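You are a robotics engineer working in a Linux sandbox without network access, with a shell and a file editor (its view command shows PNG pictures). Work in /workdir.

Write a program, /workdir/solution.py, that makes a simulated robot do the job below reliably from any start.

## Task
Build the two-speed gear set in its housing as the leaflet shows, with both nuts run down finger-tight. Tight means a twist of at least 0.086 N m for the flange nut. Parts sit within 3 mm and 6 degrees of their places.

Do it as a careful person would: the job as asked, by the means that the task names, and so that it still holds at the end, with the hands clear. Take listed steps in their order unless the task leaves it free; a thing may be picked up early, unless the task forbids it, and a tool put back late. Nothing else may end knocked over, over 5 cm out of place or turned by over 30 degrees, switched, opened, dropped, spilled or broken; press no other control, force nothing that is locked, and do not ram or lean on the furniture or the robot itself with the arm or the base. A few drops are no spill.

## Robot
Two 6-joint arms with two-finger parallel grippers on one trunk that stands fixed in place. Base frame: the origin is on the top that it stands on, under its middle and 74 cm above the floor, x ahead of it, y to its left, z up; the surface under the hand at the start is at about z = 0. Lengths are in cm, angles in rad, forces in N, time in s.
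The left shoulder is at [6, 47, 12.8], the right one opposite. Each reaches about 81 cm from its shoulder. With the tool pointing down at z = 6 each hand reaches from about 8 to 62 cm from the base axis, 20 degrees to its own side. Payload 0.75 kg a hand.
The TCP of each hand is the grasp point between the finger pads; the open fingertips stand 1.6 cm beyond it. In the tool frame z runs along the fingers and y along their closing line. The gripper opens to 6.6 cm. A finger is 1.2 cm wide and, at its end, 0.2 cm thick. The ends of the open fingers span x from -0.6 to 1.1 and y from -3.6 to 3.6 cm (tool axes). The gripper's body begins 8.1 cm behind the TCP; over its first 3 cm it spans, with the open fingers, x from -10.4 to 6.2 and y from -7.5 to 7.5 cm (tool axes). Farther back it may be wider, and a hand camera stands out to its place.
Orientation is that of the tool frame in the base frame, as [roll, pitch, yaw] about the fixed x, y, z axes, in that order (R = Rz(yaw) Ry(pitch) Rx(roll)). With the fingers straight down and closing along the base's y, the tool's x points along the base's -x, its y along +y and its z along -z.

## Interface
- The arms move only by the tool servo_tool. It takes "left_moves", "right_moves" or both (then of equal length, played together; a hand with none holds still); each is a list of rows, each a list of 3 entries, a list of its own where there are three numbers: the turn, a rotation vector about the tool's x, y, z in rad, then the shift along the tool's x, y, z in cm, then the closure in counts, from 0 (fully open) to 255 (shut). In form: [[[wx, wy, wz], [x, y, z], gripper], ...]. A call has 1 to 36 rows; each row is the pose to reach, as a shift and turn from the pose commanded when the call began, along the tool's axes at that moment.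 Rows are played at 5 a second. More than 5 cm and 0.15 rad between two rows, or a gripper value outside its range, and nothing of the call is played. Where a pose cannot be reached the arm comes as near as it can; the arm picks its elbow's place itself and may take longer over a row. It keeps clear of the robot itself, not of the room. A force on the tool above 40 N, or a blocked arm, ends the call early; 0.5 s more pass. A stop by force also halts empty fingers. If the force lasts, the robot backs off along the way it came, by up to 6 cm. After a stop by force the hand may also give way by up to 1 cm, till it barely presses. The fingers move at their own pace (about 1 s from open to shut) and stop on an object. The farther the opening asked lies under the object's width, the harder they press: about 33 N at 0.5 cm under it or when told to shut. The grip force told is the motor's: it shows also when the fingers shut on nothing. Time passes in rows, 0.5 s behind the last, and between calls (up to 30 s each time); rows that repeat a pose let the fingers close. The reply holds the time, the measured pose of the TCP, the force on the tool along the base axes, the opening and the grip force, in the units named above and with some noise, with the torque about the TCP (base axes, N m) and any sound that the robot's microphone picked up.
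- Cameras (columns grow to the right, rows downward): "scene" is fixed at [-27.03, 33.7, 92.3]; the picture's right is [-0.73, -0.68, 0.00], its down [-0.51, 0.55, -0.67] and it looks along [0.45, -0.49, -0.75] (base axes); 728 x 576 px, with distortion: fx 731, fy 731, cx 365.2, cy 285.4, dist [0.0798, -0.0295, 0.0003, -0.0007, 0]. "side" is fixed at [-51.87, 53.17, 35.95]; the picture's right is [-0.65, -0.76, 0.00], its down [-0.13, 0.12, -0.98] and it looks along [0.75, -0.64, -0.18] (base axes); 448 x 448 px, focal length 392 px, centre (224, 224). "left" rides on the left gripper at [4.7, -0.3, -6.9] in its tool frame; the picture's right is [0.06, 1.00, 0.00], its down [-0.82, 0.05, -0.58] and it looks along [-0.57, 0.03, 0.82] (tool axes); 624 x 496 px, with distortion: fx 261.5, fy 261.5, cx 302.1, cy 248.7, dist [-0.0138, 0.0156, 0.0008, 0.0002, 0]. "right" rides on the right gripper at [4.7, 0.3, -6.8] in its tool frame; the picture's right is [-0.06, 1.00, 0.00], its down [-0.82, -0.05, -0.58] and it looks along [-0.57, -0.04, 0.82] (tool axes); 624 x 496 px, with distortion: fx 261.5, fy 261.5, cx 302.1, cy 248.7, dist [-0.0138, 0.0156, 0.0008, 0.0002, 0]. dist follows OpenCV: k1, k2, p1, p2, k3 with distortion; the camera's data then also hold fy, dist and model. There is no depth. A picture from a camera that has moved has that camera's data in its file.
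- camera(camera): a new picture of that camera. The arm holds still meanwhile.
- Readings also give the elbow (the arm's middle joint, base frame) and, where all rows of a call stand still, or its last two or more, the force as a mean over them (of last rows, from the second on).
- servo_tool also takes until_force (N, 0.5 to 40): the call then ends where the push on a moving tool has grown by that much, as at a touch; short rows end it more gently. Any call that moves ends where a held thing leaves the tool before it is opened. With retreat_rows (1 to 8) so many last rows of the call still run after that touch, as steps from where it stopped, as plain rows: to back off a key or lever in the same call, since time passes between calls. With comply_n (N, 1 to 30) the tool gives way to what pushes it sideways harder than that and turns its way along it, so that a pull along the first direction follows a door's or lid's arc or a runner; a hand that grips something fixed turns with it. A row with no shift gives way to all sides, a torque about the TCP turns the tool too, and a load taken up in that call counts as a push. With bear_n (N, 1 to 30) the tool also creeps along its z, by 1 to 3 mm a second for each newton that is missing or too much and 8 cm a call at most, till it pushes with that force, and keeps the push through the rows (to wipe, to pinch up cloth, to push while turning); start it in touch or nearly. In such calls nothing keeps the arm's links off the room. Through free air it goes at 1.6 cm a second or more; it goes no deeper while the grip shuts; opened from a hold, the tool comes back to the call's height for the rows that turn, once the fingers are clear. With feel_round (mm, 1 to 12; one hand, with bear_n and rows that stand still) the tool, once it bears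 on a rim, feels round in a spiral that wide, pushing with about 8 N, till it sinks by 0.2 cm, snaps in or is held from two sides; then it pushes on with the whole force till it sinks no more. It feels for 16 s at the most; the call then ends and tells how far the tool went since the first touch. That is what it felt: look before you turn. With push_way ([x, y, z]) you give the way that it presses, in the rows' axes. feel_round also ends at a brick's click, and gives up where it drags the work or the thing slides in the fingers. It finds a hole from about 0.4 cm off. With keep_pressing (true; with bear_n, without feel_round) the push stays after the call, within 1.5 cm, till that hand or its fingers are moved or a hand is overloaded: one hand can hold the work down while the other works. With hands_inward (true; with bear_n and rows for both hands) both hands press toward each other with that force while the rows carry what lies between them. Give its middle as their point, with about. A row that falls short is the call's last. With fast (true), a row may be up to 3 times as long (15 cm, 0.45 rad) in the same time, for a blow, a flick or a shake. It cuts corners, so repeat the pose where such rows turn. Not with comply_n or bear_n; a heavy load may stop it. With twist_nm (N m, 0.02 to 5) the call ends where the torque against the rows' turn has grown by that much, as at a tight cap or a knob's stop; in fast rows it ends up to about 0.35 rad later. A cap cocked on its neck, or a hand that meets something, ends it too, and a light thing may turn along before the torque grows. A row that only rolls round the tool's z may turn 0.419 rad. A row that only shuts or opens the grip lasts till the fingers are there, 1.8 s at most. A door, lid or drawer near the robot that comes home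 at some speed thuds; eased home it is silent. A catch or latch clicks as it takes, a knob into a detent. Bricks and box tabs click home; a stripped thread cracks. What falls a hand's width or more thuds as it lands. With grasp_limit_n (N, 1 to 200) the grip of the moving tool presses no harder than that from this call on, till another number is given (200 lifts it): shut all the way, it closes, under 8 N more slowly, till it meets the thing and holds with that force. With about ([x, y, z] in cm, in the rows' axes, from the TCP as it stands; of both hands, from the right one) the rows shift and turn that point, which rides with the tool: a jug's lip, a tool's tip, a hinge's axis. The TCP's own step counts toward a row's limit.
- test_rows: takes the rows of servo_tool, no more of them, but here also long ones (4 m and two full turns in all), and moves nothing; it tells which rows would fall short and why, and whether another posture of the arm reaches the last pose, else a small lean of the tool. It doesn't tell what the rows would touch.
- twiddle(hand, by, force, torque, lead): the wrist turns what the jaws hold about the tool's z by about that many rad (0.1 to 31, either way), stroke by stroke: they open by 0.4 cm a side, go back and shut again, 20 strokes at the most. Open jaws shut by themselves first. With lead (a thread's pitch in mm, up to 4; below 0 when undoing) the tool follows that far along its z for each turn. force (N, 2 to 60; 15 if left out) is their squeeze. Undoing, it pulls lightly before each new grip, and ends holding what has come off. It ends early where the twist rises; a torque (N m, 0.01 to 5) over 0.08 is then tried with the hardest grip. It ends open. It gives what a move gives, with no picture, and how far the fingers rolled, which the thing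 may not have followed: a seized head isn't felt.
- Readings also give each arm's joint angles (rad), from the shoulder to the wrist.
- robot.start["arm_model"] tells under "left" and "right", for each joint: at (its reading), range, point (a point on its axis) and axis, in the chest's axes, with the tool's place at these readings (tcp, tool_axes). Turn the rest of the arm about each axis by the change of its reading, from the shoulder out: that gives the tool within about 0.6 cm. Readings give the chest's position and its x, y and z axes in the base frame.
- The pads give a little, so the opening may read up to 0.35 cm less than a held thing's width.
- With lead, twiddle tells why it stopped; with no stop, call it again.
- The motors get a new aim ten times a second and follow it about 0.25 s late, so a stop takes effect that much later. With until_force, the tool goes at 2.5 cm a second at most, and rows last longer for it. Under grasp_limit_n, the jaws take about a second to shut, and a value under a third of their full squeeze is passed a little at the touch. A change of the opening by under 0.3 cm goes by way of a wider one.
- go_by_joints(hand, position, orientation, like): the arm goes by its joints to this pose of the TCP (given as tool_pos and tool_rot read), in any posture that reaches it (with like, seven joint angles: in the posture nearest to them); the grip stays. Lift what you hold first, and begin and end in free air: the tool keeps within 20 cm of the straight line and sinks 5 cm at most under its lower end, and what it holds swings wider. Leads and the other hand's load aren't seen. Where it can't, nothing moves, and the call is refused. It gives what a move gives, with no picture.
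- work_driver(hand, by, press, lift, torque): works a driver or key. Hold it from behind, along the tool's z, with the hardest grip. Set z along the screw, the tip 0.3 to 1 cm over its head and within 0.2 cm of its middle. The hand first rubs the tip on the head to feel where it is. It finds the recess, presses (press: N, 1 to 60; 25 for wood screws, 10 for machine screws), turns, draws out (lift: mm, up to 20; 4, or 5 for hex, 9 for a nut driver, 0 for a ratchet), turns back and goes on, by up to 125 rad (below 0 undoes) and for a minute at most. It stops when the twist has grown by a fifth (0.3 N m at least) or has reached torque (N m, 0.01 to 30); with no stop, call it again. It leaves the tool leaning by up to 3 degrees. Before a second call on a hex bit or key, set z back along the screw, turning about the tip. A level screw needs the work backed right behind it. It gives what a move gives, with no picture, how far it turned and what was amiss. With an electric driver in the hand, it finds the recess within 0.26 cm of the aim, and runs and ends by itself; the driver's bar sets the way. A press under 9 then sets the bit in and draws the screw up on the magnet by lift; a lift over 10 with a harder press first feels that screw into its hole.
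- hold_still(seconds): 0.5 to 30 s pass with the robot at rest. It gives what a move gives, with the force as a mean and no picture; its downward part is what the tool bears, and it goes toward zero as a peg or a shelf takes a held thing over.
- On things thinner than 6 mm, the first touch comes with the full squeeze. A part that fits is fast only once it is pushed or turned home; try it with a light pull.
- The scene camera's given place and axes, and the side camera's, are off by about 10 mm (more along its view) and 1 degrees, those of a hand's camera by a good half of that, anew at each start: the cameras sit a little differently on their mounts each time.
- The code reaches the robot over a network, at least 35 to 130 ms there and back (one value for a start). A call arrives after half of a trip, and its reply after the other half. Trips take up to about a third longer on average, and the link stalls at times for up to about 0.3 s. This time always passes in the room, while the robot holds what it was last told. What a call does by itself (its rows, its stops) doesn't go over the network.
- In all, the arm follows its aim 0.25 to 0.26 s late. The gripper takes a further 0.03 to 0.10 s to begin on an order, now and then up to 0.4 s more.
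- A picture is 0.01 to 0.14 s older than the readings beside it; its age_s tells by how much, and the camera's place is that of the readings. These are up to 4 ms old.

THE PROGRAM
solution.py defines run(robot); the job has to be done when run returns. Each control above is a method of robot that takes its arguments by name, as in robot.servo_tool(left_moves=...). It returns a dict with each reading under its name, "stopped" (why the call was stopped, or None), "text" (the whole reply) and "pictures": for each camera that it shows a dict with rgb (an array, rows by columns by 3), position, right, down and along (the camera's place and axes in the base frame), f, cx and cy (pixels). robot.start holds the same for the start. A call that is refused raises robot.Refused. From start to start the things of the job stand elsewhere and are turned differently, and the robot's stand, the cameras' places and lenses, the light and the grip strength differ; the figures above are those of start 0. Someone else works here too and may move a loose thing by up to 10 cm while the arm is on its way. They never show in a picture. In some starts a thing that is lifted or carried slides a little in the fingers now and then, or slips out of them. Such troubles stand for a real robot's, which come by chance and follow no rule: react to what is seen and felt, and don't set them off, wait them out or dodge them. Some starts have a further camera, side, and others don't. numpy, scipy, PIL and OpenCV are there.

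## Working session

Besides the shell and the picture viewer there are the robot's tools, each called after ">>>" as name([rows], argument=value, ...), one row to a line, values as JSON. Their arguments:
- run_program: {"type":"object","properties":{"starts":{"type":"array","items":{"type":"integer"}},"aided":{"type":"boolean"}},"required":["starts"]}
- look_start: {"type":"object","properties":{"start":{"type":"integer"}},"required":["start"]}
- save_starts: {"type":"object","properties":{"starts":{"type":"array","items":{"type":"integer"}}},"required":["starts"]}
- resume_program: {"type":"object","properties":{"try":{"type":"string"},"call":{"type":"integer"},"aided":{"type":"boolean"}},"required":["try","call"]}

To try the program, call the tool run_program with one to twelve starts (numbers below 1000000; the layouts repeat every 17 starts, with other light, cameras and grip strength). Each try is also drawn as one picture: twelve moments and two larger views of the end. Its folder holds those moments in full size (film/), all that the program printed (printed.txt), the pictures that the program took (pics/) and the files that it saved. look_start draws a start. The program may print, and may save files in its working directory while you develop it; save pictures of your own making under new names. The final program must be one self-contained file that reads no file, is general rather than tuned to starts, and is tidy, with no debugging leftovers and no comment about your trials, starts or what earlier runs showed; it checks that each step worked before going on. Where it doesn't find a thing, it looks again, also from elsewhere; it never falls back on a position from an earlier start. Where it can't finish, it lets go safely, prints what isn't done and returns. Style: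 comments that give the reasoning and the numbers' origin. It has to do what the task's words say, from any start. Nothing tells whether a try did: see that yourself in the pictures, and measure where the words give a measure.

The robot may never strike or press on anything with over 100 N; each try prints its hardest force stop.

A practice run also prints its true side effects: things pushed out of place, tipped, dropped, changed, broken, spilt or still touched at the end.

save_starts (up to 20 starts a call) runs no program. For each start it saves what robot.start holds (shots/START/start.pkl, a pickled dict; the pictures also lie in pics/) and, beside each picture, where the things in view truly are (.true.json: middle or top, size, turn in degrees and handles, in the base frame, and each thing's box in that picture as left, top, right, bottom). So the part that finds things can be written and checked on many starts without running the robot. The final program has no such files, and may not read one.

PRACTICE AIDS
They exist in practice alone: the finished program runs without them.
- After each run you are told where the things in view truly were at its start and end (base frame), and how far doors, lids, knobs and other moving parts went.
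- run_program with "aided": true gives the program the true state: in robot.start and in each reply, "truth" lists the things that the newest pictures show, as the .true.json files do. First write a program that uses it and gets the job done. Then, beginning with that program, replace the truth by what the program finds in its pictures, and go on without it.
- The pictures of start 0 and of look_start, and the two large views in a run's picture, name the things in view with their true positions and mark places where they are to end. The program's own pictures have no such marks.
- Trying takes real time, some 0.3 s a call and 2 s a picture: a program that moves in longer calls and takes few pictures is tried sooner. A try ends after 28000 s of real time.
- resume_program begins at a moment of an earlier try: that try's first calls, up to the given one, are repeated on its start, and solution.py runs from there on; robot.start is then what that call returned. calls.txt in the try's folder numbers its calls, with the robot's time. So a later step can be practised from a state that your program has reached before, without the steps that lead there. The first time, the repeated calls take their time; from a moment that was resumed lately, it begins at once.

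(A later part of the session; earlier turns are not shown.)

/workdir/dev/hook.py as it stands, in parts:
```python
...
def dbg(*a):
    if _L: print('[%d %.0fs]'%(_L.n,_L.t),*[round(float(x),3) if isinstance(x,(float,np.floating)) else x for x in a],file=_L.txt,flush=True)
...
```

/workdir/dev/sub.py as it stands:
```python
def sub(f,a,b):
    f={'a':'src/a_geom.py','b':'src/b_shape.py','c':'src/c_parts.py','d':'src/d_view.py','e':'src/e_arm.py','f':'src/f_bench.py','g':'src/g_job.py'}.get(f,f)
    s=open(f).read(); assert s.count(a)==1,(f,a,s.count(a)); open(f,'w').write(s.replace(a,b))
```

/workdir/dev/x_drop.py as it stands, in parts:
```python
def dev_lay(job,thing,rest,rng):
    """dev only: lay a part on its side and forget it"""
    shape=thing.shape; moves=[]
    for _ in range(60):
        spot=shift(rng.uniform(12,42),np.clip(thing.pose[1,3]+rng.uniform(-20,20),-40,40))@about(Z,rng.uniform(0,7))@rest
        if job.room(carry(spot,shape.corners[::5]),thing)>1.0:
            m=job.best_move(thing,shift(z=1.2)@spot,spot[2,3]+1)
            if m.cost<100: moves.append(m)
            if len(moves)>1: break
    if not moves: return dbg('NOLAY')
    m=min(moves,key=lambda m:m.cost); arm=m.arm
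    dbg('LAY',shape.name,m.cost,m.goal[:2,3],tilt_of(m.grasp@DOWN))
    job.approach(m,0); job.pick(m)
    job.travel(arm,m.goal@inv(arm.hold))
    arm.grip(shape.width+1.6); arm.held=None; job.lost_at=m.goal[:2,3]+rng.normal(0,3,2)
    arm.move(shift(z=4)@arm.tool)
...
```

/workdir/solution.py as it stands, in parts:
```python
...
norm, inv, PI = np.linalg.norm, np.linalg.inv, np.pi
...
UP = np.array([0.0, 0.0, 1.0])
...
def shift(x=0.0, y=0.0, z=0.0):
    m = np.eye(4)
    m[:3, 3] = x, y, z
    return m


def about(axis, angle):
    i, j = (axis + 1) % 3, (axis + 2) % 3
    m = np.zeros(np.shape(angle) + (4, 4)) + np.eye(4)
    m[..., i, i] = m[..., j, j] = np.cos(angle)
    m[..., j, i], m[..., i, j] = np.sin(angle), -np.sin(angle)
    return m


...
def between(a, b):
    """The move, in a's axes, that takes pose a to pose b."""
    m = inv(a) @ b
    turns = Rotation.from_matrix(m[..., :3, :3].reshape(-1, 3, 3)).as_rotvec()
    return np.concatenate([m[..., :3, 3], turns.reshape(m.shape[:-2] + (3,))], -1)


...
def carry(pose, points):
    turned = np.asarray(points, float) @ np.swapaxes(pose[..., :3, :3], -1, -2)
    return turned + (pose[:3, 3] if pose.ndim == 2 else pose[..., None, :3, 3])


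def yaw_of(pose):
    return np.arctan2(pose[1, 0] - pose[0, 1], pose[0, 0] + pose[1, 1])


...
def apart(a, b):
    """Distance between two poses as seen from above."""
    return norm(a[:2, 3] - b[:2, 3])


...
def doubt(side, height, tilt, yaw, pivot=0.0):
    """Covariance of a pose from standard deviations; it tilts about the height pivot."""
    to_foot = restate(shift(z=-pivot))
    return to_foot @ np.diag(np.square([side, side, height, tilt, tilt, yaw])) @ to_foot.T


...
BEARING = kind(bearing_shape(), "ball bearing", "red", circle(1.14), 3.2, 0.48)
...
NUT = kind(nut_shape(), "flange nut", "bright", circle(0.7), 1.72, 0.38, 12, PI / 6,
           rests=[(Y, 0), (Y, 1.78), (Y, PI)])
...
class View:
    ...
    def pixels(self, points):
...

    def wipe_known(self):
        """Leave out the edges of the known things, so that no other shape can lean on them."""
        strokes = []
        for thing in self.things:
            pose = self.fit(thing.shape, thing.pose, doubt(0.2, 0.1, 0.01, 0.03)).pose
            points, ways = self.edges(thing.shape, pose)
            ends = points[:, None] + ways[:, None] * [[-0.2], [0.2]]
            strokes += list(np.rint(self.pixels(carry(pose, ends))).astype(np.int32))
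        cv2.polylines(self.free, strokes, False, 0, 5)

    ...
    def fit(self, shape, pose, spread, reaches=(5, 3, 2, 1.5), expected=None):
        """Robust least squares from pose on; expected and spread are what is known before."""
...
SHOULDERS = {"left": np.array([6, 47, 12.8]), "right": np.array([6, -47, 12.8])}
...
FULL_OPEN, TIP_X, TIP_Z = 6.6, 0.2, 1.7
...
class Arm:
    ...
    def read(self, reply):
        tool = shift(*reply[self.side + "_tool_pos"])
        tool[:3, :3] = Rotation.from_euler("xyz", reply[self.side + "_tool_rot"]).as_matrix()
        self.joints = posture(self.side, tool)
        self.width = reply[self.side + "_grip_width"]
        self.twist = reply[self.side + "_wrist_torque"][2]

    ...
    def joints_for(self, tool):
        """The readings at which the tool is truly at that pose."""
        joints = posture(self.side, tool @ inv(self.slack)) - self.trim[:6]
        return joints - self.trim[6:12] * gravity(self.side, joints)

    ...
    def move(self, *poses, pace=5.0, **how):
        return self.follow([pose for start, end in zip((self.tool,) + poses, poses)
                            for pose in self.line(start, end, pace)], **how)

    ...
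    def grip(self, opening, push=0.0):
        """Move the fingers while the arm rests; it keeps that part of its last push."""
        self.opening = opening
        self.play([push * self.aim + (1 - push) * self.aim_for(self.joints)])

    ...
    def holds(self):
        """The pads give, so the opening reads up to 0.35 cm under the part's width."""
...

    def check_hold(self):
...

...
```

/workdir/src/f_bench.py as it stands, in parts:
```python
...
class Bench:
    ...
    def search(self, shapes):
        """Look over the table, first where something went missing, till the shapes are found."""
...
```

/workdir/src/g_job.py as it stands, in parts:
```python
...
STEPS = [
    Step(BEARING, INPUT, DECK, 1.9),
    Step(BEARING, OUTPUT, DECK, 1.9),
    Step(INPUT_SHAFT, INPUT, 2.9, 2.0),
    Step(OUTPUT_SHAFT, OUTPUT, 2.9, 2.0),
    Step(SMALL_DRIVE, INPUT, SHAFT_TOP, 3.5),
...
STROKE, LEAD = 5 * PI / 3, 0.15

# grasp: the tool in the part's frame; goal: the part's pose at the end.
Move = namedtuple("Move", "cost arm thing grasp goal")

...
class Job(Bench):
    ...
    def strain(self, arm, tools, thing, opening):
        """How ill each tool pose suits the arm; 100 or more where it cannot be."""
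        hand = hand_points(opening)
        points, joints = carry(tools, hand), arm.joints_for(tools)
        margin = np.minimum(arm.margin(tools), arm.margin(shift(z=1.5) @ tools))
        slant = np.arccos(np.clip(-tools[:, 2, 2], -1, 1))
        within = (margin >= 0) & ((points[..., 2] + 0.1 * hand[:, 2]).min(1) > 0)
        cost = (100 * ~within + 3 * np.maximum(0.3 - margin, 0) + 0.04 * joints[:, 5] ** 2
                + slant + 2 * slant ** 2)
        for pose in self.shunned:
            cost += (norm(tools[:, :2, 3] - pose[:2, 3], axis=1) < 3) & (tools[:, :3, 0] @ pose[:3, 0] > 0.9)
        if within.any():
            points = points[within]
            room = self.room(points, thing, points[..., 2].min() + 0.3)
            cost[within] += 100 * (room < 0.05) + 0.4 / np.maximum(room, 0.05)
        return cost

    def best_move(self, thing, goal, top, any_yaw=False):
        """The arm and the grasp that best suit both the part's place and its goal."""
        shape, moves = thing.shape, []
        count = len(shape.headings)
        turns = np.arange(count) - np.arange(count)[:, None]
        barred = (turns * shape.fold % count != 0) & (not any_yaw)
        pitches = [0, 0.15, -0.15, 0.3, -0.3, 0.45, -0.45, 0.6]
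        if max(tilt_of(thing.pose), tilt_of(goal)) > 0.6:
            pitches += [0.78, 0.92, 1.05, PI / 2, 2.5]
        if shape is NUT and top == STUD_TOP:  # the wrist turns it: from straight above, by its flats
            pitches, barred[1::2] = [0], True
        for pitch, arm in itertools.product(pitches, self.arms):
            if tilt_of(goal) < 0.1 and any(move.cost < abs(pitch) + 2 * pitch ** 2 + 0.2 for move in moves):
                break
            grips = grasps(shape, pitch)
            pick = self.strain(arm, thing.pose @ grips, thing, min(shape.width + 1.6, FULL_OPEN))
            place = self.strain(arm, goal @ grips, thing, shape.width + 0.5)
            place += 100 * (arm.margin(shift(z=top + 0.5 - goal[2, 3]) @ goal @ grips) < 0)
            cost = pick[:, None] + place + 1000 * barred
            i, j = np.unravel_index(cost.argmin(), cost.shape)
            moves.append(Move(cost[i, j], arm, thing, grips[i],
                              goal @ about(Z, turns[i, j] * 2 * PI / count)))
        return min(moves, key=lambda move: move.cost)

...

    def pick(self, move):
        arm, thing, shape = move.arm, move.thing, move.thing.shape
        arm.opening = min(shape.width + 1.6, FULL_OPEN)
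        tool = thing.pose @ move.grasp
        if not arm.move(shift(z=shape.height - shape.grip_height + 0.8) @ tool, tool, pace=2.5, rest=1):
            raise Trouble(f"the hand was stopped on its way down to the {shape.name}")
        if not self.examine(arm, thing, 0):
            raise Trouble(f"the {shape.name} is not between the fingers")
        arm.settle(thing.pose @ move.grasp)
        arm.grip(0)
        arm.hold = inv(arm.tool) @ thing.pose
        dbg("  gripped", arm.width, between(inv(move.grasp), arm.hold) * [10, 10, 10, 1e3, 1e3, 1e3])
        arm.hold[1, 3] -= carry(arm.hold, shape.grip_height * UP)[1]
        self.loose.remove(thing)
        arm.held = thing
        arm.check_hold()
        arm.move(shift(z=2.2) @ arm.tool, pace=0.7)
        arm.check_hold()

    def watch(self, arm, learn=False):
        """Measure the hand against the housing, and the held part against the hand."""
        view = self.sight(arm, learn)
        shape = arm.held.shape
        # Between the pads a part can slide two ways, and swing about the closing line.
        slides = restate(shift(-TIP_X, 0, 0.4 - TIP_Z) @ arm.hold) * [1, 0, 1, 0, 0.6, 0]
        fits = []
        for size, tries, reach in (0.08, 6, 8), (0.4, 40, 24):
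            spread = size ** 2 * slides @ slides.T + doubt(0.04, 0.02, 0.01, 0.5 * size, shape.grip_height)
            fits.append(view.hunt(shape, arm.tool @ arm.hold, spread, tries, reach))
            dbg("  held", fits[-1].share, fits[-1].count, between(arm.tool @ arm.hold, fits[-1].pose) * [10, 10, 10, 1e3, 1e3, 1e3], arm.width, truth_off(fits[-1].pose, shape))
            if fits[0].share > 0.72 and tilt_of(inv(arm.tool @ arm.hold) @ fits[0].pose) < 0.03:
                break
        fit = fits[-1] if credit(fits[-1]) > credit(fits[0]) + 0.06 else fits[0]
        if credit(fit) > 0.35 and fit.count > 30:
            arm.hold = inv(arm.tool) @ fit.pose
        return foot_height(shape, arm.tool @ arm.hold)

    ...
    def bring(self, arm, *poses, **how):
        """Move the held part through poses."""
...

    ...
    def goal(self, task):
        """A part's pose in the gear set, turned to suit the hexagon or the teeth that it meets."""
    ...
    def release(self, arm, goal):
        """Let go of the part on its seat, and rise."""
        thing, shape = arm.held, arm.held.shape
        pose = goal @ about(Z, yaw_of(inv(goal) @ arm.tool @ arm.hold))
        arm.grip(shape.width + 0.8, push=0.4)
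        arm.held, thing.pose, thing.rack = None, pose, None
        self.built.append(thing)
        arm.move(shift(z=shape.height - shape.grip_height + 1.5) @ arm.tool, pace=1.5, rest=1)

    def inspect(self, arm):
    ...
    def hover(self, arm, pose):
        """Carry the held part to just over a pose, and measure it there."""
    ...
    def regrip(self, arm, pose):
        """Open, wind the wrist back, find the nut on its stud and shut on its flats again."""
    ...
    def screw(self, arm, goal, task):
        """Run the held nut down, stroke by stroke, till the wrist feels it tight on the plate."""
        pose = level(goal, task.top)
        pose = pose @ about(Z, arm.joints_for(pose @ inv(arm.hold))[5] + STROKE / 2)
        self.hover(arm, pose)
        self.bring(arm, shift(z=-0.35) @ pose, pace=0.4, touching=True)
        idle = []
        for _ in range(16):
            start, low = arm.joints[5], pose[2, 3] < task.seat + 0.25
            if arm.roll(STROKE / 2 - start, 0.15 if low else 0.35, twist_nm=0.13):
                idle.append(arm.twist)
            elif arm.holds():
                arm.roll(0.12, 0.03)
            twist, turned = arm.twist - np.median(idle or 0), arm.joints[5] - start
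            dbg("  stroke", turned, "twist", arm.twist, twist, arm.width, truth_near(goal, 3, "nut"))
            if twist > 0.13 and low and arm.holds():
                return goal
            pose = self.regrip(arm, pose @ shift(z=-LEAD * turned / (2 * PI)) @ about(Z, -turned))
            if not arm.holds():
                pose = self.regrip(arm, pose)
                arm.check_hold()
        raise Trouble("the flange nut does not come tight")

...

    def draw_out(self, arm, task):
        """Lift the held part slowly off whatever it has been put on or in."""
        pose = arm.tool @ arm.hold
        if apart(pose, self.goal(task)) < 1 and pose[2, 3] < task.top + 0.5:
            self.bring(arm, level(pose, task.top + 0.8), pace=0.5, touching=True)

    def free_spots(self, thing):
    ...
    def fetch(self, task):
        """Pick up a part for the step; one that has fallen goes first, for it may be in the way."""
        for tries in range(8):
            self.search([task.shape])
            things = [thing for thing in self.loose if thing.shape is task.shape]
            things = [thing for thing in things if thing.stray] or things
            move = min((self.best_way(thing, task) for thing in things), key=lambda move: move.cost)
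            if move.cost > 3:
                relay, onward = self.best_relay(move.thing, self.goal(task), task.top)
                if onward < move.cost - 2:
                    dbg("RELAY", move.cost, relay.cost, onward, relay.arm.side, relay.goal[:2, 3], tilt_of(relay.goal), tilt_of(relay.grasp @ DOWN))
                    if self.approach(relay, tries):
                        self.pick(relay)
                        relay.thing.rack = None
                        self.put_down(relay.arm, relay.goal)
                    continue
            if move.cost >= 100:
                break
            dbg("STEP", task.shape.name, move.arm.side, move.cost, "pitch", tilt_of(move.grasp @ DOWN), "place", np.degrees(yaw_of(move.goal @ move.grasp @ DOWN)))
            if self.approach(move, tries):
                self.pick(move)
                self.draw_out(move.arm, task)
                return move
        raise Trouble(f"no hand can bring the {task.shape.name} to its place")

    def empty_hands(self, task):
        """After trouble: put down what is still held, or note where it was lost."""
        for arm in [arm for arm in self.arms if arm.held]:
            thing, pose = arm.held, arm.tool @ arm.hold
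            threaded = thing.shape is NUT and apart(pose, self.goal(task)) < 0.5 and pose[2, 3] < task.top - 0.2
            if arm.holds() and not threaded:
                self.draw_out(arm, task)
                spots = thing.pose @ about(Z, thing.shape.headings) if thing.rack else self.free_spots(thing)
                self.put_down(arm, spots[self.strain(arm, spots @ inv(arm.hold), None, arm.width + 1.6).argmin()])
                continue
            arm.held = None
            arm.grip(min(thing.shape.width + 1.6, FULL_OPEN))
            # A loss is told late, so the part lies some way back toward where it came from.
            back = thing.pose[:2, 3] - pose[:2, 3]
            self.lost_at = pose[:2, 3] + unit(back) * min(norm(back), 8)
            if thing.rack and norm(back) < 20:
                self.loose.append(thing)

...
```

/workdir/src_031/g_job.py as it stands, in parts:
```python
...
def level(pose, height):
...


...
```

```bash
cd /workdir && grep -B6 "485 850s. fly" runs/03*/dbg.txt | cut -c1-200; for r in 031_start64 031_start65 031_start66 030_start60; do awk '/STATE 9/,/STATE 10/' runs/$r/dbg.txt | grep -E "held|wiggle|seated|bring" | sed -E 's/ +/ /g' | cut -c1-150; echo; done
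```

```text
runs/030_start59/dbg.txt-[483 836s]   strays [(0.64, array([30.97, -2.71, 10.72]), 2.76), (0.59, array([30.98, -2.75, 10.69]), 2.88)] ['flange nut [52.1, 1.4] z[0.0, 1.0] tilt0 yaw-73.0']
runs/030_start59/dbg.txt-[483 836s] fly right [30.63 -3.3  18.68] room 3.239 z 15.084 2
runs/030_start59/dbg.txt-[485 850s]   checked 0.648 0.405 [30.99 -2.41  9.96] [ 0.28  0.24 -0.93] ERR [-209.7  -36.9   90. ] tilt0 yaw21
runs/030_start59/dbg.txt-[485 850s] TROUBLE no hand can bring the flange nut to its place ['flange nut [52.1, 1.4] z[0.0, 1.0] tilt0 yaw-73.0']
runs/030_start59/dbg.txt-[485 850s] TROUBLE no hand can bring the flange nut to its place ['flange nut [52.1, 1.4] z[0.0, 1.0] tilt0 yaw-73.0']
runs/030_start59/dbg.txt-[485 850s] GIVEUP no hand can bring the flange nut to its place
runs/030_start59/dbg.txt:[485 850s] fly right [ 28.   -43.24  18.  ] room -0.798 z 19.691 3
[225 357s] held 0.795 44 [-0.73 0.21 0.21 10.93 22.85 -0.04] 0.67 ERR [6.2 0.1 0.4] tilt1 yaw0
[226 360s] bring 8.25 [-0.1 0.15 -0.15 -1.18 5.87 1.4 ] 0.67
[227 360s] held 0.778 45 [ -0.02 -0.07 -0.24 -11.85 -8.52 -0.1 ] 0.67 ERR [ 6. -0.5 0.6] tilt1 yaw0
[228 361s] bring 7.4 [ 1.24 -1.04 0.99 -4.34 -4.02 -0.19] 0.67
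[229 363s] bring 6.649 [ 0.63 -0.99 4.36 -6.07 -1.32 -0.75] 0.67
[230 368s] wiggle 6.585 [ 0.85 -0.69 0.01 -2.19 -4.51 0.68] 0.67
[231 368s] held 0.75 36 [ 1.78 -1.61 0.31 -29.14 -34.01 -0.41] 0.67 ERR [ 6.7 -1.2 0.4] tilt0 yaw0
[231 368s] held 0.769 39 [ 1.31 -1.21 2.67 -35.02 -40.76 -0.54] 0.67 ERR [ 6. -0.6 2.7] tilt0 yaw0
[232 370s] bring 5.804 [ 1.04 -0.62 1.09 -3.45 -7.88 -0.49] 0.67
[233 372s] bring 5.063 [ 1.43 -1.8 4.93 -8.48 -8.89 -0.81] 0.67
[234 377s] wiggle 5.055 [ 0.37 -0.45 -0.47 -3.18 -4.47 -1.79] 0.67
[235 377s] held 0.714 21 [ 0.75 -1.14 -0.06 -16.99 -14.48 -0.13] 0.67 ERR [ 6. -0.8 0.5] tilt0 yaw0
[235 377s] held 0.783 23 [ 4.92 -5.16 -1.84 -140.16 -140.56 -1.31] 0.67 ERR [ 5.9 -0.7 -1.9] tilt0 yaw0
[236 379s] bring 4.208 [ 0.1 -0.38 -0.85 -0.11 -2.17 0.24] 0.67
[237 381s] bring 3.273 [-0.11 -0.59 1.46 -3.84 -0.43 0.84] 0.67
[238 381s] held 0.556 9 [ 0.34 -0.37 -0.01 -7.51 -8.33 -0.07] 0.67 ERR [ 5.5 -0.4 0.5] tilt0 yaw0
[238 381s] held 0.435 23 [-5.88 5.49 3.43 63.68 65.89 0.43] 0.67 ERR [1.7 3. 3.7] tilt0 yaw0
[241 384s] seated 0.652 46 [ 0.45 -0.43 0.77 -12.53 0.69 1572.47] ERR [5.6 0.2 0.8] tilt0 yaw0

[234 376s] held 0.818 55 [ 0.13 -1.6 0.32 -31.05 -0.52 -0.12] 0.65 ERR [-3.1 0.3 1.4] tilt1 yaw0
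[234 376s] held 0.818 55 [ 0.24 -1.34 -0.19 -44.01 4.48 -0.21] 0.65 ERR [-2.5 0.7 0.9] tilt1 yaw0
[235 379s] bring 8.25 [ 1.29 0.34 -1. -5.32 2.31 -6.88] 0.65
[236 379s] held 0.893 56 [-0.02 0.4 0.02 2.98 3.19 -0.01] 0.65 ERR [-2.8 -0.1 1.7] tilt0 yaw0
[237 381s] bring 7.4 [ 0.26 0.77 -0.55 -0.37 4.47 -4.44] 0.65
[238 382s] bring 6.495 [ 0.1 0.42 0.08 -0.36 4.24 -2.74] 0.65
[239 384s] bring 5.653 [ 0.04 0.04 0.18 -0.59 3.02 -3.59] 0.65
[240 385s] bring 4.821 [ 0.07 0.31 0.89 1.11 1.29 -2.42] 0.68
[241 387s] bring 4.06 [-0.31 0.32 -0.23 1.85 3.47 -3.32] 0.68
[242 389s] bring 3.187 [ 0.19 1.88 3.51 8.61 1.13 -3.66] 0.68
[243 389s] held 0.667 15 [ -0.94 -2.94 -0.03 -49.84 14.62 0.02] 0.68 ERR [-3.3 0.2 1.1] tilt2 yaw0
[243 389s] held 0.733 30 [ 2.08 12.58 7.34 -1.4 0.93 0. ] 0.68 ERR [ 5.8 10.9 8.6] tilt2 yaw0
[246 392s] seated 0.675 40 [ -0.18 -0.52 1.05 14.11 9.51 1046.32] ERR [-2.8 -0.2 1.1] tilt1 yaw0

[224 348s] held 0.812 48 [-0.14 -0.59 0.91 4.31 12.23 -0.02] 0.67 ERR [6.4 2. 1.2] tilt1 yaw0
[225 350s] bring 8.25 [-0.03 0.41 0.69 2.85 0.27 -3.5 ] 0.67
[226 350s] held 0.837 49 [-1.39 1.87 0.4 34.91 26.31 0.26] 0.67 ERR [5.8 2.5 1.5] tilt0 yaw0
[226 350s] held 0.776 49 [-0.09 -0.03 0.14 -9.54 -0.61 -0.05] 0.67 ERR [6.3 2.2 1.3] tilt0 yaw0
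[227 352s] bring 7.4 [-0.52 0.24 0.08 1.88 -0.14 -1.59] 0.67
[228 354s] bring 6.558 [-0.25 -0.12 0.91 -0.34 -0.21 -1.77] 0.67
[229 355s] bring 5.8 [-0.54 0.36 0.7 -0.35 -0.18 -1.77] 0.67
[230 357s] bring 5.02 [-1.62 0.23 0.18 1.4 0.85 0.23] 0.67
[231 358s] bring 4.189 [-1.79 0.62 -2.7 0.93 1.71 -1.95] 0.67
[232 360s] bring 3.1 [-1.66 -1.2 4.3 -3.93 0.2 -2.15] 0.67
[233 360s] held 0.556 18 [-3.41 6.89 0.17 98.9 50.12 1.22] 0.67 ERR [3.1 4.8 1.1] tilt1 yaw0
[233 360s] held 0.586 29 [-4.01 7.24 1.2 89.54 50.77 1.19] 0.67 ERR [2.4 5.3 2.1] tilt1 yaw0
[236 363s] seated 0.738 42 [ 0.07 -0.6 1.04 -7.25 -28.47 1831.22] ERR [5.8 2.3 1. ] tilt1 yaw0

[236 377s] held 0.745 51 [-0.66 0.85 -0.22 0.86 -0.96 0.01] 0.67 ERR [2.4 4.4 1. ] tilt1 yaw0
[237 379s] bring 8.25 [ 1.02 0.35 0.43 -0.22 -0.63 2.84] 0.67
[238 379s] held 0.745 51 [ 0.02 0.16 0.24 -0.57 -2.58 -0.01] 0.67 ERR [1.9 4.1 0.5] tilt1 yaw0
[239 381s] bring 7.4 [-0.05 0. 0.95 -1.35 -1.95 0.83] 0.67
[240 383s] bring 6.645 [-0.17 0.75 -0.19 0.41 -1.03 -0.55] 0.67
[241 384s] bring 5.777 [-0.77 0.8 -1.59 0.88 0.24 -1.04] 0.67
[242 386s] bring 4.768 [-1.09 -0.06 -2.61 -0.47 0.64 -2.49] 0.67
[243 388s] bring 3.657 [-1.46 -0.29 -1.79 -1.37 2.39 -4.19] 0.67
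[244 388s] held 0.909 11 [ 1.9 -3.92 0.81 -59.94 -31.62 -0.15] 0.67 ERR [3.7 2.8 1.7] tilt1 yaw0
[244 388s] held 1.0 9 [ 3.85 -6.53 1.43 -104.38 -60.79 -0.33] 0.67 ERR [4.9 2. 2.2] tilt1 yaw0
[247 391s] seated 0.738 42 [ -0.05 -0.39 2.03 -8.6 -23.75 1830.8 ] ERR [2.1 4.6 2. ] tilt0 yaw0
```

```bash
cd /workdir && python - <<'E'
import re,glob,collections
C=collections.defaultdict(list)
for f in glob.glob('runs/03[01]*/dbg.txt')+glob.glob('runs/026*/dbg.txt'):
    k=None
    for l in open(f):
        m=re.search(r'STATE (\d+)',l)
        if m: k=int(m.group(1))
        m=re.search(r' held ([\d.]+) (\d+)',l)
        if m: C[k].append(int(m.group(2)))
import numpy as np
for k in sorted(C): print(k,len(C[k]),np.percentile(C[k],[0,10,50,100]))
E
```

```text
0 42 [100.  103.1 112.5 118. ]
1 39 [100. 102. 113. 119.]
2 46 [137.  137.5 145.  172. ]
3 36 [ 92.  94.  99. 118.]
4 53 [  0.   83.6 117.  128. ]
5 36 [ 95.  122.5 158.  162. ]
6 38 [49.  53.  78.5 84. ]
7 42 [ 60.   67.1 103.  113. ]
8 34 [ 51.   61.1 125.  148. ]
9 64 [ 8.  11.3 35.  56. ]
10 47 [115.  148.8 159.  163. ]
11 41 [ 69.  81. 117. 123.]
12 62 [230.  237.1 266.  294. ]
13 32 [ 93.   99.6 113.  118. ]
14 38 [ 92.   95.7 114.5 119. ]
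15 22 [61.  62.1 67.  70. ]
16 19 [62. 62. 66. 70.]
```

```bash
cd /workdir && python - <<'E'
exec(open('dev/sub.py').read())
sub('g','fit.count > 30:','fit.count >= 40:')
sub('g','''# grasp: the tool in the part's frame; goal: the part's pose at the end.
Move = namedtuple("Move", "cost arm thing grasp goal")''','''# grasp: the tool in the part's frame; opening: of the fingers as they come down;
# goal: the part's pose at the end.
Move = namedtuple("Move", "cost arm thing grasp opening goal")''')
sub('g','''        for pose in self.shunned:
''','''        # Close to the trunk, an arm that reaches over to the other side brushes the camera post.
        cost += 4 * ((tools[:, 0, 3] < 12) & (tools[:, 1, 3] * SHOULDERS[arm.side][1] < 0))
        for pose in self.shunned:
''')
sub('g','''            pick = self.strain(arm, thing.pose @ grips, thing, min(shape.width + 1.6, FULL_OPEN))
''','''            for gap, handicap in (1.6, 0), (0.7, 2):
                opening = min(shape.width + gap, FULL_OPEN)
                pick = handicap + self.strain(arm, thing.pose @ grips, thing, opening)
                if pick.min() < 100:
                    break
''')
sub('g','''            moves.append(Move(cost[i, j], arm, thing, grips[i],
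''','''            moves.append(Move(cost[i, j], arm, thing, grips[i], opening,
''')
sub('g','''        arm.opening = min(shape.width + 1.6, FULL_OPEN)
        tool = thing.pose @ move.grasp
''','''        arm.opening = move.opening
        tool = thing.pose @ move.grasp
''')
sub('g','''    def pick(self, move):''','''    def pick(self, move, task):''')
sub('g','''        arm.check_hold()
        arm.move(shift(z=2.2) @ arm.tool, pace=0.7)
        arm.check_hold()
''','''        arm.check_hold()
        if not self.threaded(arm, task):
            self.draw_out(arm, task, 2.2)
''')
sub('g','''    def draw_out(self, arm, task):
        """Lift the held part slowly off whatever it has been put on or in."""
        pose = arm.tool @ arm.hold
        if apart(pose, self.goal(task)) < 1 and pose[2, 3] < task.top + 0.5:
            self.bring(arm, level(pose, task.top + 0.8), pace=0.5, touching=True)
''','''    def threaded(self, arm, task):
        """Whether the fingers are on a nut that has begun to go down its stud."""
        pose = arm.tool @ arm.hold
        return task.shape is NUT and apart(pose, self.goal(task)) < 0.5 and pose[2, 3] < task.top - 0.2

    def draw_out(self, arm, task, rise=0.0):
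        """Lift the held part slowly by rise, and at least off whatever it has been put on or in."""
        pose = arm.tool @ arm.hold
        if apart(pose, self.goal(task)) < 1:
            rise = max(rise, task.top + 0.8 - pose[2, 3])
        if rise:
            self.bring(arm, shift(z=rise) @ pose, pace=0.7, touching=True)
''')
sub('g','''                        self.pick(relay)
''','''                        self.pick(relay, task)
''')
sub('g','''                self.pick(move)
                self.draw_out(move.arm, task)
''','''                self.pick(move, task)
''')
sub('g','''            threaded = thing.shape is NUT and apart(pose, self.goal(task)) < 0.5 and pose[2, 3] < task.top - 0.2
            if arm.holds() and not threaded:
''','''            if arm.holds() and not self.threaded(arm, task):
''')
sub('g','''        pose = level(goal, task.top)
        pose = pose @ about(Z, arm.joints_for(pose @ inv(arm.hold))[5] + STROKE / 2)
        self.hover(arm, pose)
        self.bring(arm, shift(z=-0.35) @ pose, pace=0.4, touching=True)
        idle = []
''','''        if self.threaded(arm, task):
            pose = arm.tool @ arm.hold
            pose = self.regrip(arm, level(goal, pose[2, 3]) @ about(Z, yaw_of(inv(goal) @ pose)))
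        else:
            pose = level(goal, task.top)
            pose = pose @ about(Z, arm.joints_for(pose @ inv(arm.hold))[5] + STROKE / 2)
            self.hover(arm, pose)
            self.bring(arm, shift(z=-0.35) @ pose, pace=0.4, touching=True)
        idle = []
''')
sub('g','''        arm.move(shift(z=shape.height - shape.grip_height + 1.5) @ arm.tool, pace=1.5, rest=1)
''','''        above = shift(z=shape.height - shape.grip_height + 1.5) @ arm.tool
        if shape is BEARING:
            # It can wedge as it drops the last millimetres, so the fingertips push it home.
            # Aiming 0.7 cm too deep makes about 8 N.
            arm.move(above, pace=1.5)
            arm.grip(2.2)
            push = carry(pose, (shape.face - 0.7) * UP) - carry(above, [TIP_X, 0, TIP_Z])
            arm.move(shift(*push + 1.2 * UP) @ above, shift(*push) @ above, pace=0.7, touching=True, rest=1)
            dbg("  pressed", between(shift(*push) @ above, arm.tool) * [10, 10, 10, 1e3, 1e3, 1e3])
            arm.move(shift(z=-0.7) @ above, pace=1.5)
            arm.opening = shape.width + 0.8
        arm.move(above, pace=1.5, rest=2)
''')
sub('d','''    def wipe_known(self):
        """Leave out the edges of the known things, so that no other shape can lean on them."""
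        strokes = []
        for thing in self.things:
            pose = self.fit(thing.shape, thing.pose, doubt(0.2, 0.1, 0.01, 0.03)).pose
''','''    def wipe_known(self):
        """Leave out the edges of the known things, so that no other shape can lean on them."""
        strokes = []
        for thing in self.things:
            pose = self.fit(thing.shape, thing.pose, doubt(0.2, 0.1, 0.01, 0.03)).pose
            if thing.shape is BEARING:  # its inner ring would pass for a nut
                cv2.fillConvexPoly(self.marked, np.int32(self.pixels(carry(pose, BEARING.patch))), 0)
''')
sub('dev/x_drop.py','job.pick(m)','job.pick(m,STEPS[len(job.built)])')
E
grep -n "def felt" -A8 src/g_job.py; python build.py && wc -l solution.py
```

```text
203:    def felt(self, arm, played):
204-        """After a move with a part in the fingers: the height that its foot has reached."""
205-        arm.check_hold()
206-        if not played:
207-            raise Trouble(f"the {arm.side} arm was stopped with the {arm.held.shape.name}")
208-        return (arm.tool @ arm.hold)[2, 3]
209-
210-    def bring(self, arm, *poses, **how):
211-        """Move the held part through poses."""
2061 solution.py
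```

>>> run_program(starts=[80,68,72,74,76,67], aided=true)

```text
start 80: the program ran to its end; ended at 879 s after 517 calls; force stops 0; side effects: none; picture: runs/032_start80/film.png
truly, at the start (base frame, cm): ball bearing middle [28.1, 24.2, 0.5], turned 76.0 degrees; ball bearing middle [19.8, 5.0, 0.5], turned -55.0 degrees; ball bearing middle [30.6, 40.1, 0.5], turned 118.0 degrees; ball bearing middle [22.2, 35.9, 0.5], turned -162.0 degrees; input shaft middle [41.0, 27.5, 5.0], turned -25.0 degrees; output shaft middle [41.0, 22.5, 5.0], turned -12.0 degrees; small drive gear middle [16.8, -6.9, 0.7], turned -10.0 degrees; large driven gear middle [3.5, -13.1, 0.7], turned -35.0 degrees; large drive gear middle [18.7, -34.4, 0.7], turned -175.0 degrees; small driven gear middle [42.2, -3.7, 0.7], turned 154.0 degrees; spacer sleeve middle [23.2, -14.9, 1.0], turned -115.0 degrees; grooved shift collar middle [36.3, -21.0, 1.0], turned -96.0 degrees; shift fork middle [35.6, -38.0, 1.2], turned 108.0 degrees; shift rail middle [41.0, 17.5, 3.8], turned 92.0 degrees; bearing plate middle [58.0, -32.2, 0.5], turned -152.0 degrees; flange nut middle [40.7, 8.5, 0.5], turned -37.0 degrees
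truly, at the end (base frame, cm): ball bearing middle [31.0, -2.0, 2.4], turned 31.0 degrees; ball bearing middle [31.0, -2.0, 9.5], turned -92.0 degrees; ball bearing middle [31.0, 2.1, 2.4], turned -152.0 degrees; ball bearing middle [31.0, 2.1, 9.5], turned 168.0 degrees; input shaft middle [31.0, 2.1, 6.1], turned -30.0 degrees; output shaft middle [31.0, -2.0, 6.1], turned -73.0 degrees; small drive gear middle [31.0, 2.2, 4.2], turned 30.0 degrees; large driven gear middle [31.0, -2.0, 4.2], turned -19.0 degrees; large drive gear middle [31.0, 2.2, 7.6], turned -90.0 degrees; small driven gear middle [31.0, -2.0, 7.6], turned -135.0 degrees; spacer sleeve middle [31.0, 2.1, 5.9], turned -130.0 degrees; grooved shift collar middle [31.0, -2.0, 5.9], turned -81.0 degrees; shift fork middle [29.2, -3.8, 6.7], turned -134.0 degrees; shift rail middle [27.6, -5.5, 6.8], turned 106.0 degrees; bearing plate middle [29.9, 0.0, 9.0], turned -90.0 degrees; flange nut middle [31.0, -7.8, 10.0], turned 94.0 degrees
calls 517 sim 879.4 real 749 cpu 94

start 68: the program ran to its end; ended at 874 s after 524 calls; force stops 0; side effects: none; picture: runs/032_start68/film.png
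truly, at the start (base frame, cm): ball bearing middle [33.7, 12.5, 0.5], turned 6.0 degrees; ball bearing middle [39.9, -5.4, 0.5], turned 167.0 degrees; ball bearing middle [46.2, -4.6, 0.5], turned -174.0 degrees; ball bearing middle [14.3, -2.3, 0.5], turned 70.0 degrees; input shaft middle [41.0, 17.5, 5.0], turned -25.0 degrees; output shaft middle [41.0, 12.5, 5.0], turned -12.0 degrees; small drive gear middle [46.6, 27.0, 0.7], turned -127.0 degrees; large driven gear middle [16.5, -15.4, 0.7], turned -79.0 degrees; large drive gear middle [19.9, -40.3, 0.7], turned 95.0 degrees; small driven gear middle [46.3, 7.4, 0.7], turned -62.0 degrees; spacer sleeve middle [33.0, -42.8, 1.0], turned 106.0 degrees; grooved shift collar middle [46.2, -16.4, 1.0], turned -137.0 degrees; shift fork middle [6.8, -18.4, 1.2], turned -87.0 degrees; shift rail middle [41.0, 7.5, 3.8], turned 92.0 degrees; bearing plate middle [42.7, -39.6, 0.5], turned -90.0 degrees; flange nut middle [21.3, -27.6, 0.5], turned 98.0 degrees
truly, at the end (base frame, cm): ball bearing middle [31.0, -12.0, 9.5], turned 6.0 degrees; ball bearing middle [31.0, -12.0, 2.4], turned -133.0 degrees; ball bearing middle [31.0, -7.8, 9.5], turned -174.0 degrees; ball bearing middle [31.0, -7.9, 2.4], turned 127.0 degrees; input shaft middle [31.0, -7.9, 6.1], turned -30.0 degrees; output shaft middle [31.0, -12.0, 6.1], turned 32.0 degrees; small drive gear middle [31.0, -7.9, 4.2], turned -30.0 degrees; large driven gear middle [31.0, -12.0, 4.2], turned -40.0 degrees; large drive gear middle [31.0, -7.8, 7.6], turned 150.0 degrees; small driven gear middle [31.0, -12.0, 7.6], turned 106.0 degrees; grooved shift collar middle [31.0, -12.0, 5.9], turned -123.0 degrees; shift fork middle [29.3, -13.8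, 6.7], turned -134.0 degrees; shift rail middle [27.6, -15.4, 6.8], turned 78.0 degrees; bearing plate middle [29.9, -9.9, 9.0], turned -90.0 degrees; flange nut middle [31.0, -2.2, 10.0], turned -77.0 degrees; flange nut middle [31.0, -17.8, 10.0], turned -148.0 degrees
calls 524 sim 874.0 real 750 cpu 80

start 72: the program ran to its end; ended at 816 s after 509 calls; force stops 0; side effects: none; picture: runs/032_start72/film.png
truly, at the start (base frame, cm): ball bearing middle [15.5, 31.8, 0.5], turned 53.0 degrees; ball bearing middle [25.3, 24.0, 0.5], turned 163.0 degrees; ball bearing middle [25.6, 35.7, 0.5], turned -33.0 degrees; ball bearing middle [46.0, 14.6, 0.5], turned 14.0 degrees; input shaft middle [41.0, 32.5, 5.0], turned -25.0 degrees; output shaft middle [41.0, 27.5, 5.0], turned -12.0 degrees; small drive gear middle [42.2, -5.9, 0.7], turned 115.0 degrees; large driven gear middle [20.6, -16.4, 0.7], turned 7.0 degrees; large drive gear middle [42.9, -35.1, 0.7], turned 30.0 degrees; small driven gear middle [13.2, 23.9, 0.7], turned -49.0 degrees; spacer sleeve middle [33.8, -34.8, 1.0], turned -54.0 degrees; grooved shift collar middle [23.6, -8.9, 1.0], turned -156.0 degrees; shift fork middle [49.8, -3.4, 1.2], turned -69.0 degrees; shift rail middle [41.0, 22.5, 3.8], turned 92.0 degrees; bearing plate middle [41.1, -19.8, 0.5], turned 72.0 degrees; flange nut middle [40.9, 15.3, 0.5], turned 118.0 degrees
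truly, at the end (base frame, cm): ball bearing middle [31.0, 2.9, 9.5], turned 68.0 degrees; ball bearing middle [31.0, 2.9, 2.4], turned 162.0 degrees; ball bearing middle [31.0, 7.1, 2.4], turned 102.0 degrees; ball bearing middle [31.0, 7.0, 9.5], turned -16.0 degrees; input shaft middle [31.0, 7.0, 6.1], turned -29.0 degrees; output shaft middle [31.0, 2.9, 6.1], turned -75.0 degrees; small drive gear middle [31.0, 7.0, 4.2], turned 90.0 degrees; large driven gear middle [31.0, 2.9, 4.2], turned 20.0 degrees; large drive gear middle [31.0, 7.0, 7.6], turned 150.0 degrees; small driven gear middle [31.0, 2.9, 7.6], turned -44.0 degrees; spacer sleeve middle [31.0, 7.0, 5.9], turned -23.0 degrees; grooved shift collar middle [31.0, 2.9, 5.9], turned -140.0 degrees; shift fork middle [29.2, 1.2, 6.7], turned -134.0 degrees; shift rail middle [27.6, -0.5, 6.8], turned 93.0 degrees; bearing plate middle [29.9, 4.9, 9.0], turned -90.0 degrees; flange nut middle [31.0, 12.8, 10.0], turned -136.0 degrees
calls 509 sim 815.8 real 711 cpu 74

start 74: the program ran to its end; ended at 823 s after 499 calls; force stops 0; side effects: none; picture: runs/032_start74/film.png
truly, at the start (base frame, cm): ball bearing middle [31.1, 15.7, 0.5], turned 142.0 degrees; ball bearing middle [22.0, -2.1, 0.5], turned 37.0 degrees; ball bearing middle [12.2, 18.7, 0.5], turned 13.0 degrees; ball bearing middle [46.6, 21.4, 0.5], turned 136.0 degrees; input shaft middle [41.0, 17.5, 5.0], turned -25.0 degrees; output shaft middle [41.0, 12.5, 5.0], turned -12.0 degrees; small drive gear middle [18.0, 26.1, 0.7], turned 154.0 degrees; large driven gear middle [28.2, -28.4, 0.7], turned 163.0 degrees; large drive gear middle [21.1, -16.0, 0.7], turned 119.0 degrees; small driven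 gear middle [26.9, 7.3, 0.7], turned -54.0 degrees; spacer sleeve middle [42.5, -12.5, 1.0], turned -127.0 degrees; grooved shift collar middle [48.7, -17.3, 1.0], turned -81.0 degrees; shift fork middle [12.3, -26.6, 1.2], turned -59.0 degrees; shift rail middle [41.0, 7.5, 3.8], turned 92.0 degrees; bearing plate middle [30.3, -44.3, 0.5], turned -98.0 degrees; flange nut middle [13.0, 10.3, 0.5], turned -125.0 degrees
truly, at the end (base frame, cm): ball bearing middle [31.0, -12.1, 2.4], turned 98.0 degrees; ball bearing middle [31.0, -7.9, 2.4], turned -53.0 degrees; ball bearing middle [31.0, -7.9, 9.5], turned -18.0 degrees; ball bearing middle [31.0, -12.1, 9.5], turned -180.0 degrees; input shaft middle [31.0, -7.9, 6.1], turned -28.0 degrees; output shaft middle [31.0, -12.1, 6.1], turned -24.0 degrees; small drive gear middle [31.0, -7.9, 4.2], turned -89.0 degrees; large driven gear middle [31.0, -12.0, 4.2], turned -161.0 degrees; large drive gear middle [31.0, -7.9, 7.6], turned -148.0 degrees; small driven gear middle [31.0, -12.0, 7.6], turned -47.0 degrees; spacer sleeve middle [31.0, -7.9, 5.9], turned -52.0 degrees; grooved shift collar middle [31.0, -12.0, 5.9], turned -66.0 degrees; shift fork middle [29.3, -13.8, 6.7], turned -135.0 degrees; shift rail middle [27.6, -15.4, 6.8], turned 49.0 degrees; bearing plate middle [29.9, -10.0, 9.0], turned -90.0 degrees; flange nut middle [31.0, -17.8, 10.0], turned -31.0 degrees
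calls 499 sim 823.1 real 724 cpu 88

start 76: the program ran to its end; ended at 906 s after 545 calls; force stops 0; side effects: none; picture: runs/032_start76/film.png
truly, at the start (base frame, cm): ball bearing middle [26.2, 18.0, 0.5], turned 5.0 degrees; ball bearing middle [25.4, 6.5, 0.5], turned -168.0 degrees; ball bearing middle [50.5, 23.9, 0.5], turned -180.0 degrees; ball bearing middle [44.9, -4.7, 0.5], turned -1.0 degrees; input shaft middle [41.0, 17.5, 5.0], turned -25.0 degrees; output shaft middle [41.0, 12.5, 5.0], turned -12.0 degrees; small drive gear middle [19.9, 21.1, 0.7], turned -76.0 degrees; large driven gear middle [44.7, -18.8, 0.7], turned -98.0 degrees; large drive gear middle [24.9, -37.1, 0.7], turned 158.0 degrees; small driven gear middle [25.9, 25.2, 0.7], turned -80.0 degrees; spacer sleeve middle [18.1, -28.5, 1.0], turned 142.0 degrees; grooved shift collar middle [36.9, -49.7, 1.0], turned -78.0 degrees; shift fork middle [19.7, -47.3, 1.2], turned 83.0 degrees; shift rail middle [41.0, 7.5, 3.8], turned 92.0 degrees; bearing plate middle [40.2, -35.4, 0.5], turned -100.0 degrees; flange nut middle [52.1, 1.4, 0.5], turned -73.0 degrees
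truly, at the end (base frame, cm): ball bearing middle [31.0, -12.1, 9.5], turned 35.0 degrees; ball bearing middle [31.0, -12.1, 2.4], turned 43.0 degrees; ball bearing middle [31.1, -7.9, 9.5], turned 165.0 degrees; ball bearing middle [31.0, -7.9, 2.4], turned 46.0 degrees; input shaft middle [31.0, -7.9, 6.1], turned -30.0 degrees; output shaft middle [31.0, -12.1, 6.1], turned -25.0 degrees; small drive gear middle [31.1, -7.9, 4.2], turned 151.0 degrees; large driven gear middle [31.1, -12.0, 4.2], turned -60.0 degrees; large drive gear middle [31.1, -7.9, 7.6], turned -150.0 degrees; small driven gear middle [31.0, -12.1, 7.6], turned -76.0 degrees; spacer sleeve middle [31.1, -7.9, 5.9], turned 172.0 degrees; grooved shift collar middle [31.0, -12.0, 5.9], turned -2.0 degrees; shift fork middle [29.3, -13.8, 6.7], turned -134.0 degrees; shift rail middle [27.7, -15.4, 6.8], turned 78.0 degrees; bearing plate middle [29.9, -10.0, 9.0], turned -90.0 degrees; flange nut middle [31.0, -17.8, 10.0], turned 36.0 degrees
calls 545 sim 906.4 real 782 cpu 94

start 67: the program ran to its end; ended at 901 s after 514 calls; force stops 0; side effects: none; picture: runs/032_start67/film.png
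truly, at the start (base frame, cm): ball bearing middle [29.1, 33.0, 0.5], turned 121.0 degrees; ball bearing middle [19.5, 0.5, 0.5], turned -11.0 degrees; ball bearing middle [18.3, 31.8, 0.5], turned -62.0 degrees; ball bearing middle [7.9, 7.7, 0.5], turned -69.0 degrees; input shaft middle [41.0, 27.5, 5.0], turned -25.0 degrees; output shaft middle [41.0, 22.5, 5.0], turned -12.0 degrees; small drive gear middle [23.2, 21.8, 0.7], turned 67.0 degrees; large driven gear middle [35.1, -41.1, 0.7], turned 54.0 degrees; large drive gear middle [19.6, -28.9, 0.7], turned -109.0 degrees; small driven gear middle [48.2, 9.1, 0.7], turned -90.0 degrees; spacer sleeve middle [44.3, 3.6, 1.0], turned -30.0 degrees; grooved shift collar middle [57.3, -27.5, 1.0], turned 107.0 degrees; shift fork middle [28.8, -27.7, 1.2], turned 21.0 degrees; shift rail middle [41.0, 17.5, 3.8], turned 92.0 degrees; bearing plate middle [44.6, -18.6, 0.5], turned -73.0 degrees; flange nut middle [20.3, 12.7, 0.5], turned 12.0 degrees
truly, at the end (base frame, cm): ball bearing middle [31.0, -2.1, 2.4], turned 2.0 degrees; ball bearing middle [31.0, 2.1, 2.4], turned 80.0 degrees; ball bearing middle [31.0, 2.1, 9.5], turned -108.0 degrees; ball bearing middle [31.0, -2.1, 9.5], turned -54.0 degrees; input shaft middle [31.0, 2.1, 6.1], turned -29.0 degrees; output shaft middle [31.0, -2.0, 6.1], turned -72.0 degrees; small drive gear middle [31.0, 2.0, 4.2], turned -29.0 degrees; large driven gear middle [31.0, -2.0, 4.2], turned 119.0 degrees; large drive gear middle [31.0, 2.1, 7.6], turned -88.0 degrees; small driven gear middle [31.0, -2.0, 7.6], turned -17.0 degrees; spacer sleeve middle [31.0, 2.1, 5.9], turned -45.0 degrees; grooved shift collar middle [31.0, -2.0, 5.9], turned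 -117.0 degrees; shift fork middle [29.2, -3.8, 6.7], turned -134.0 degrees; shift rail middle [27.6, -5.5, 6.8], turned 91.0 degrees; bearing plate middle [29.9, 0.0, 9.0], turned -90.0 degrees; flange nut middle [31.0, -7.8, 10.0], turned -139.0 degrees
calls 514 sim 900.8 real 749 cpu 79
```

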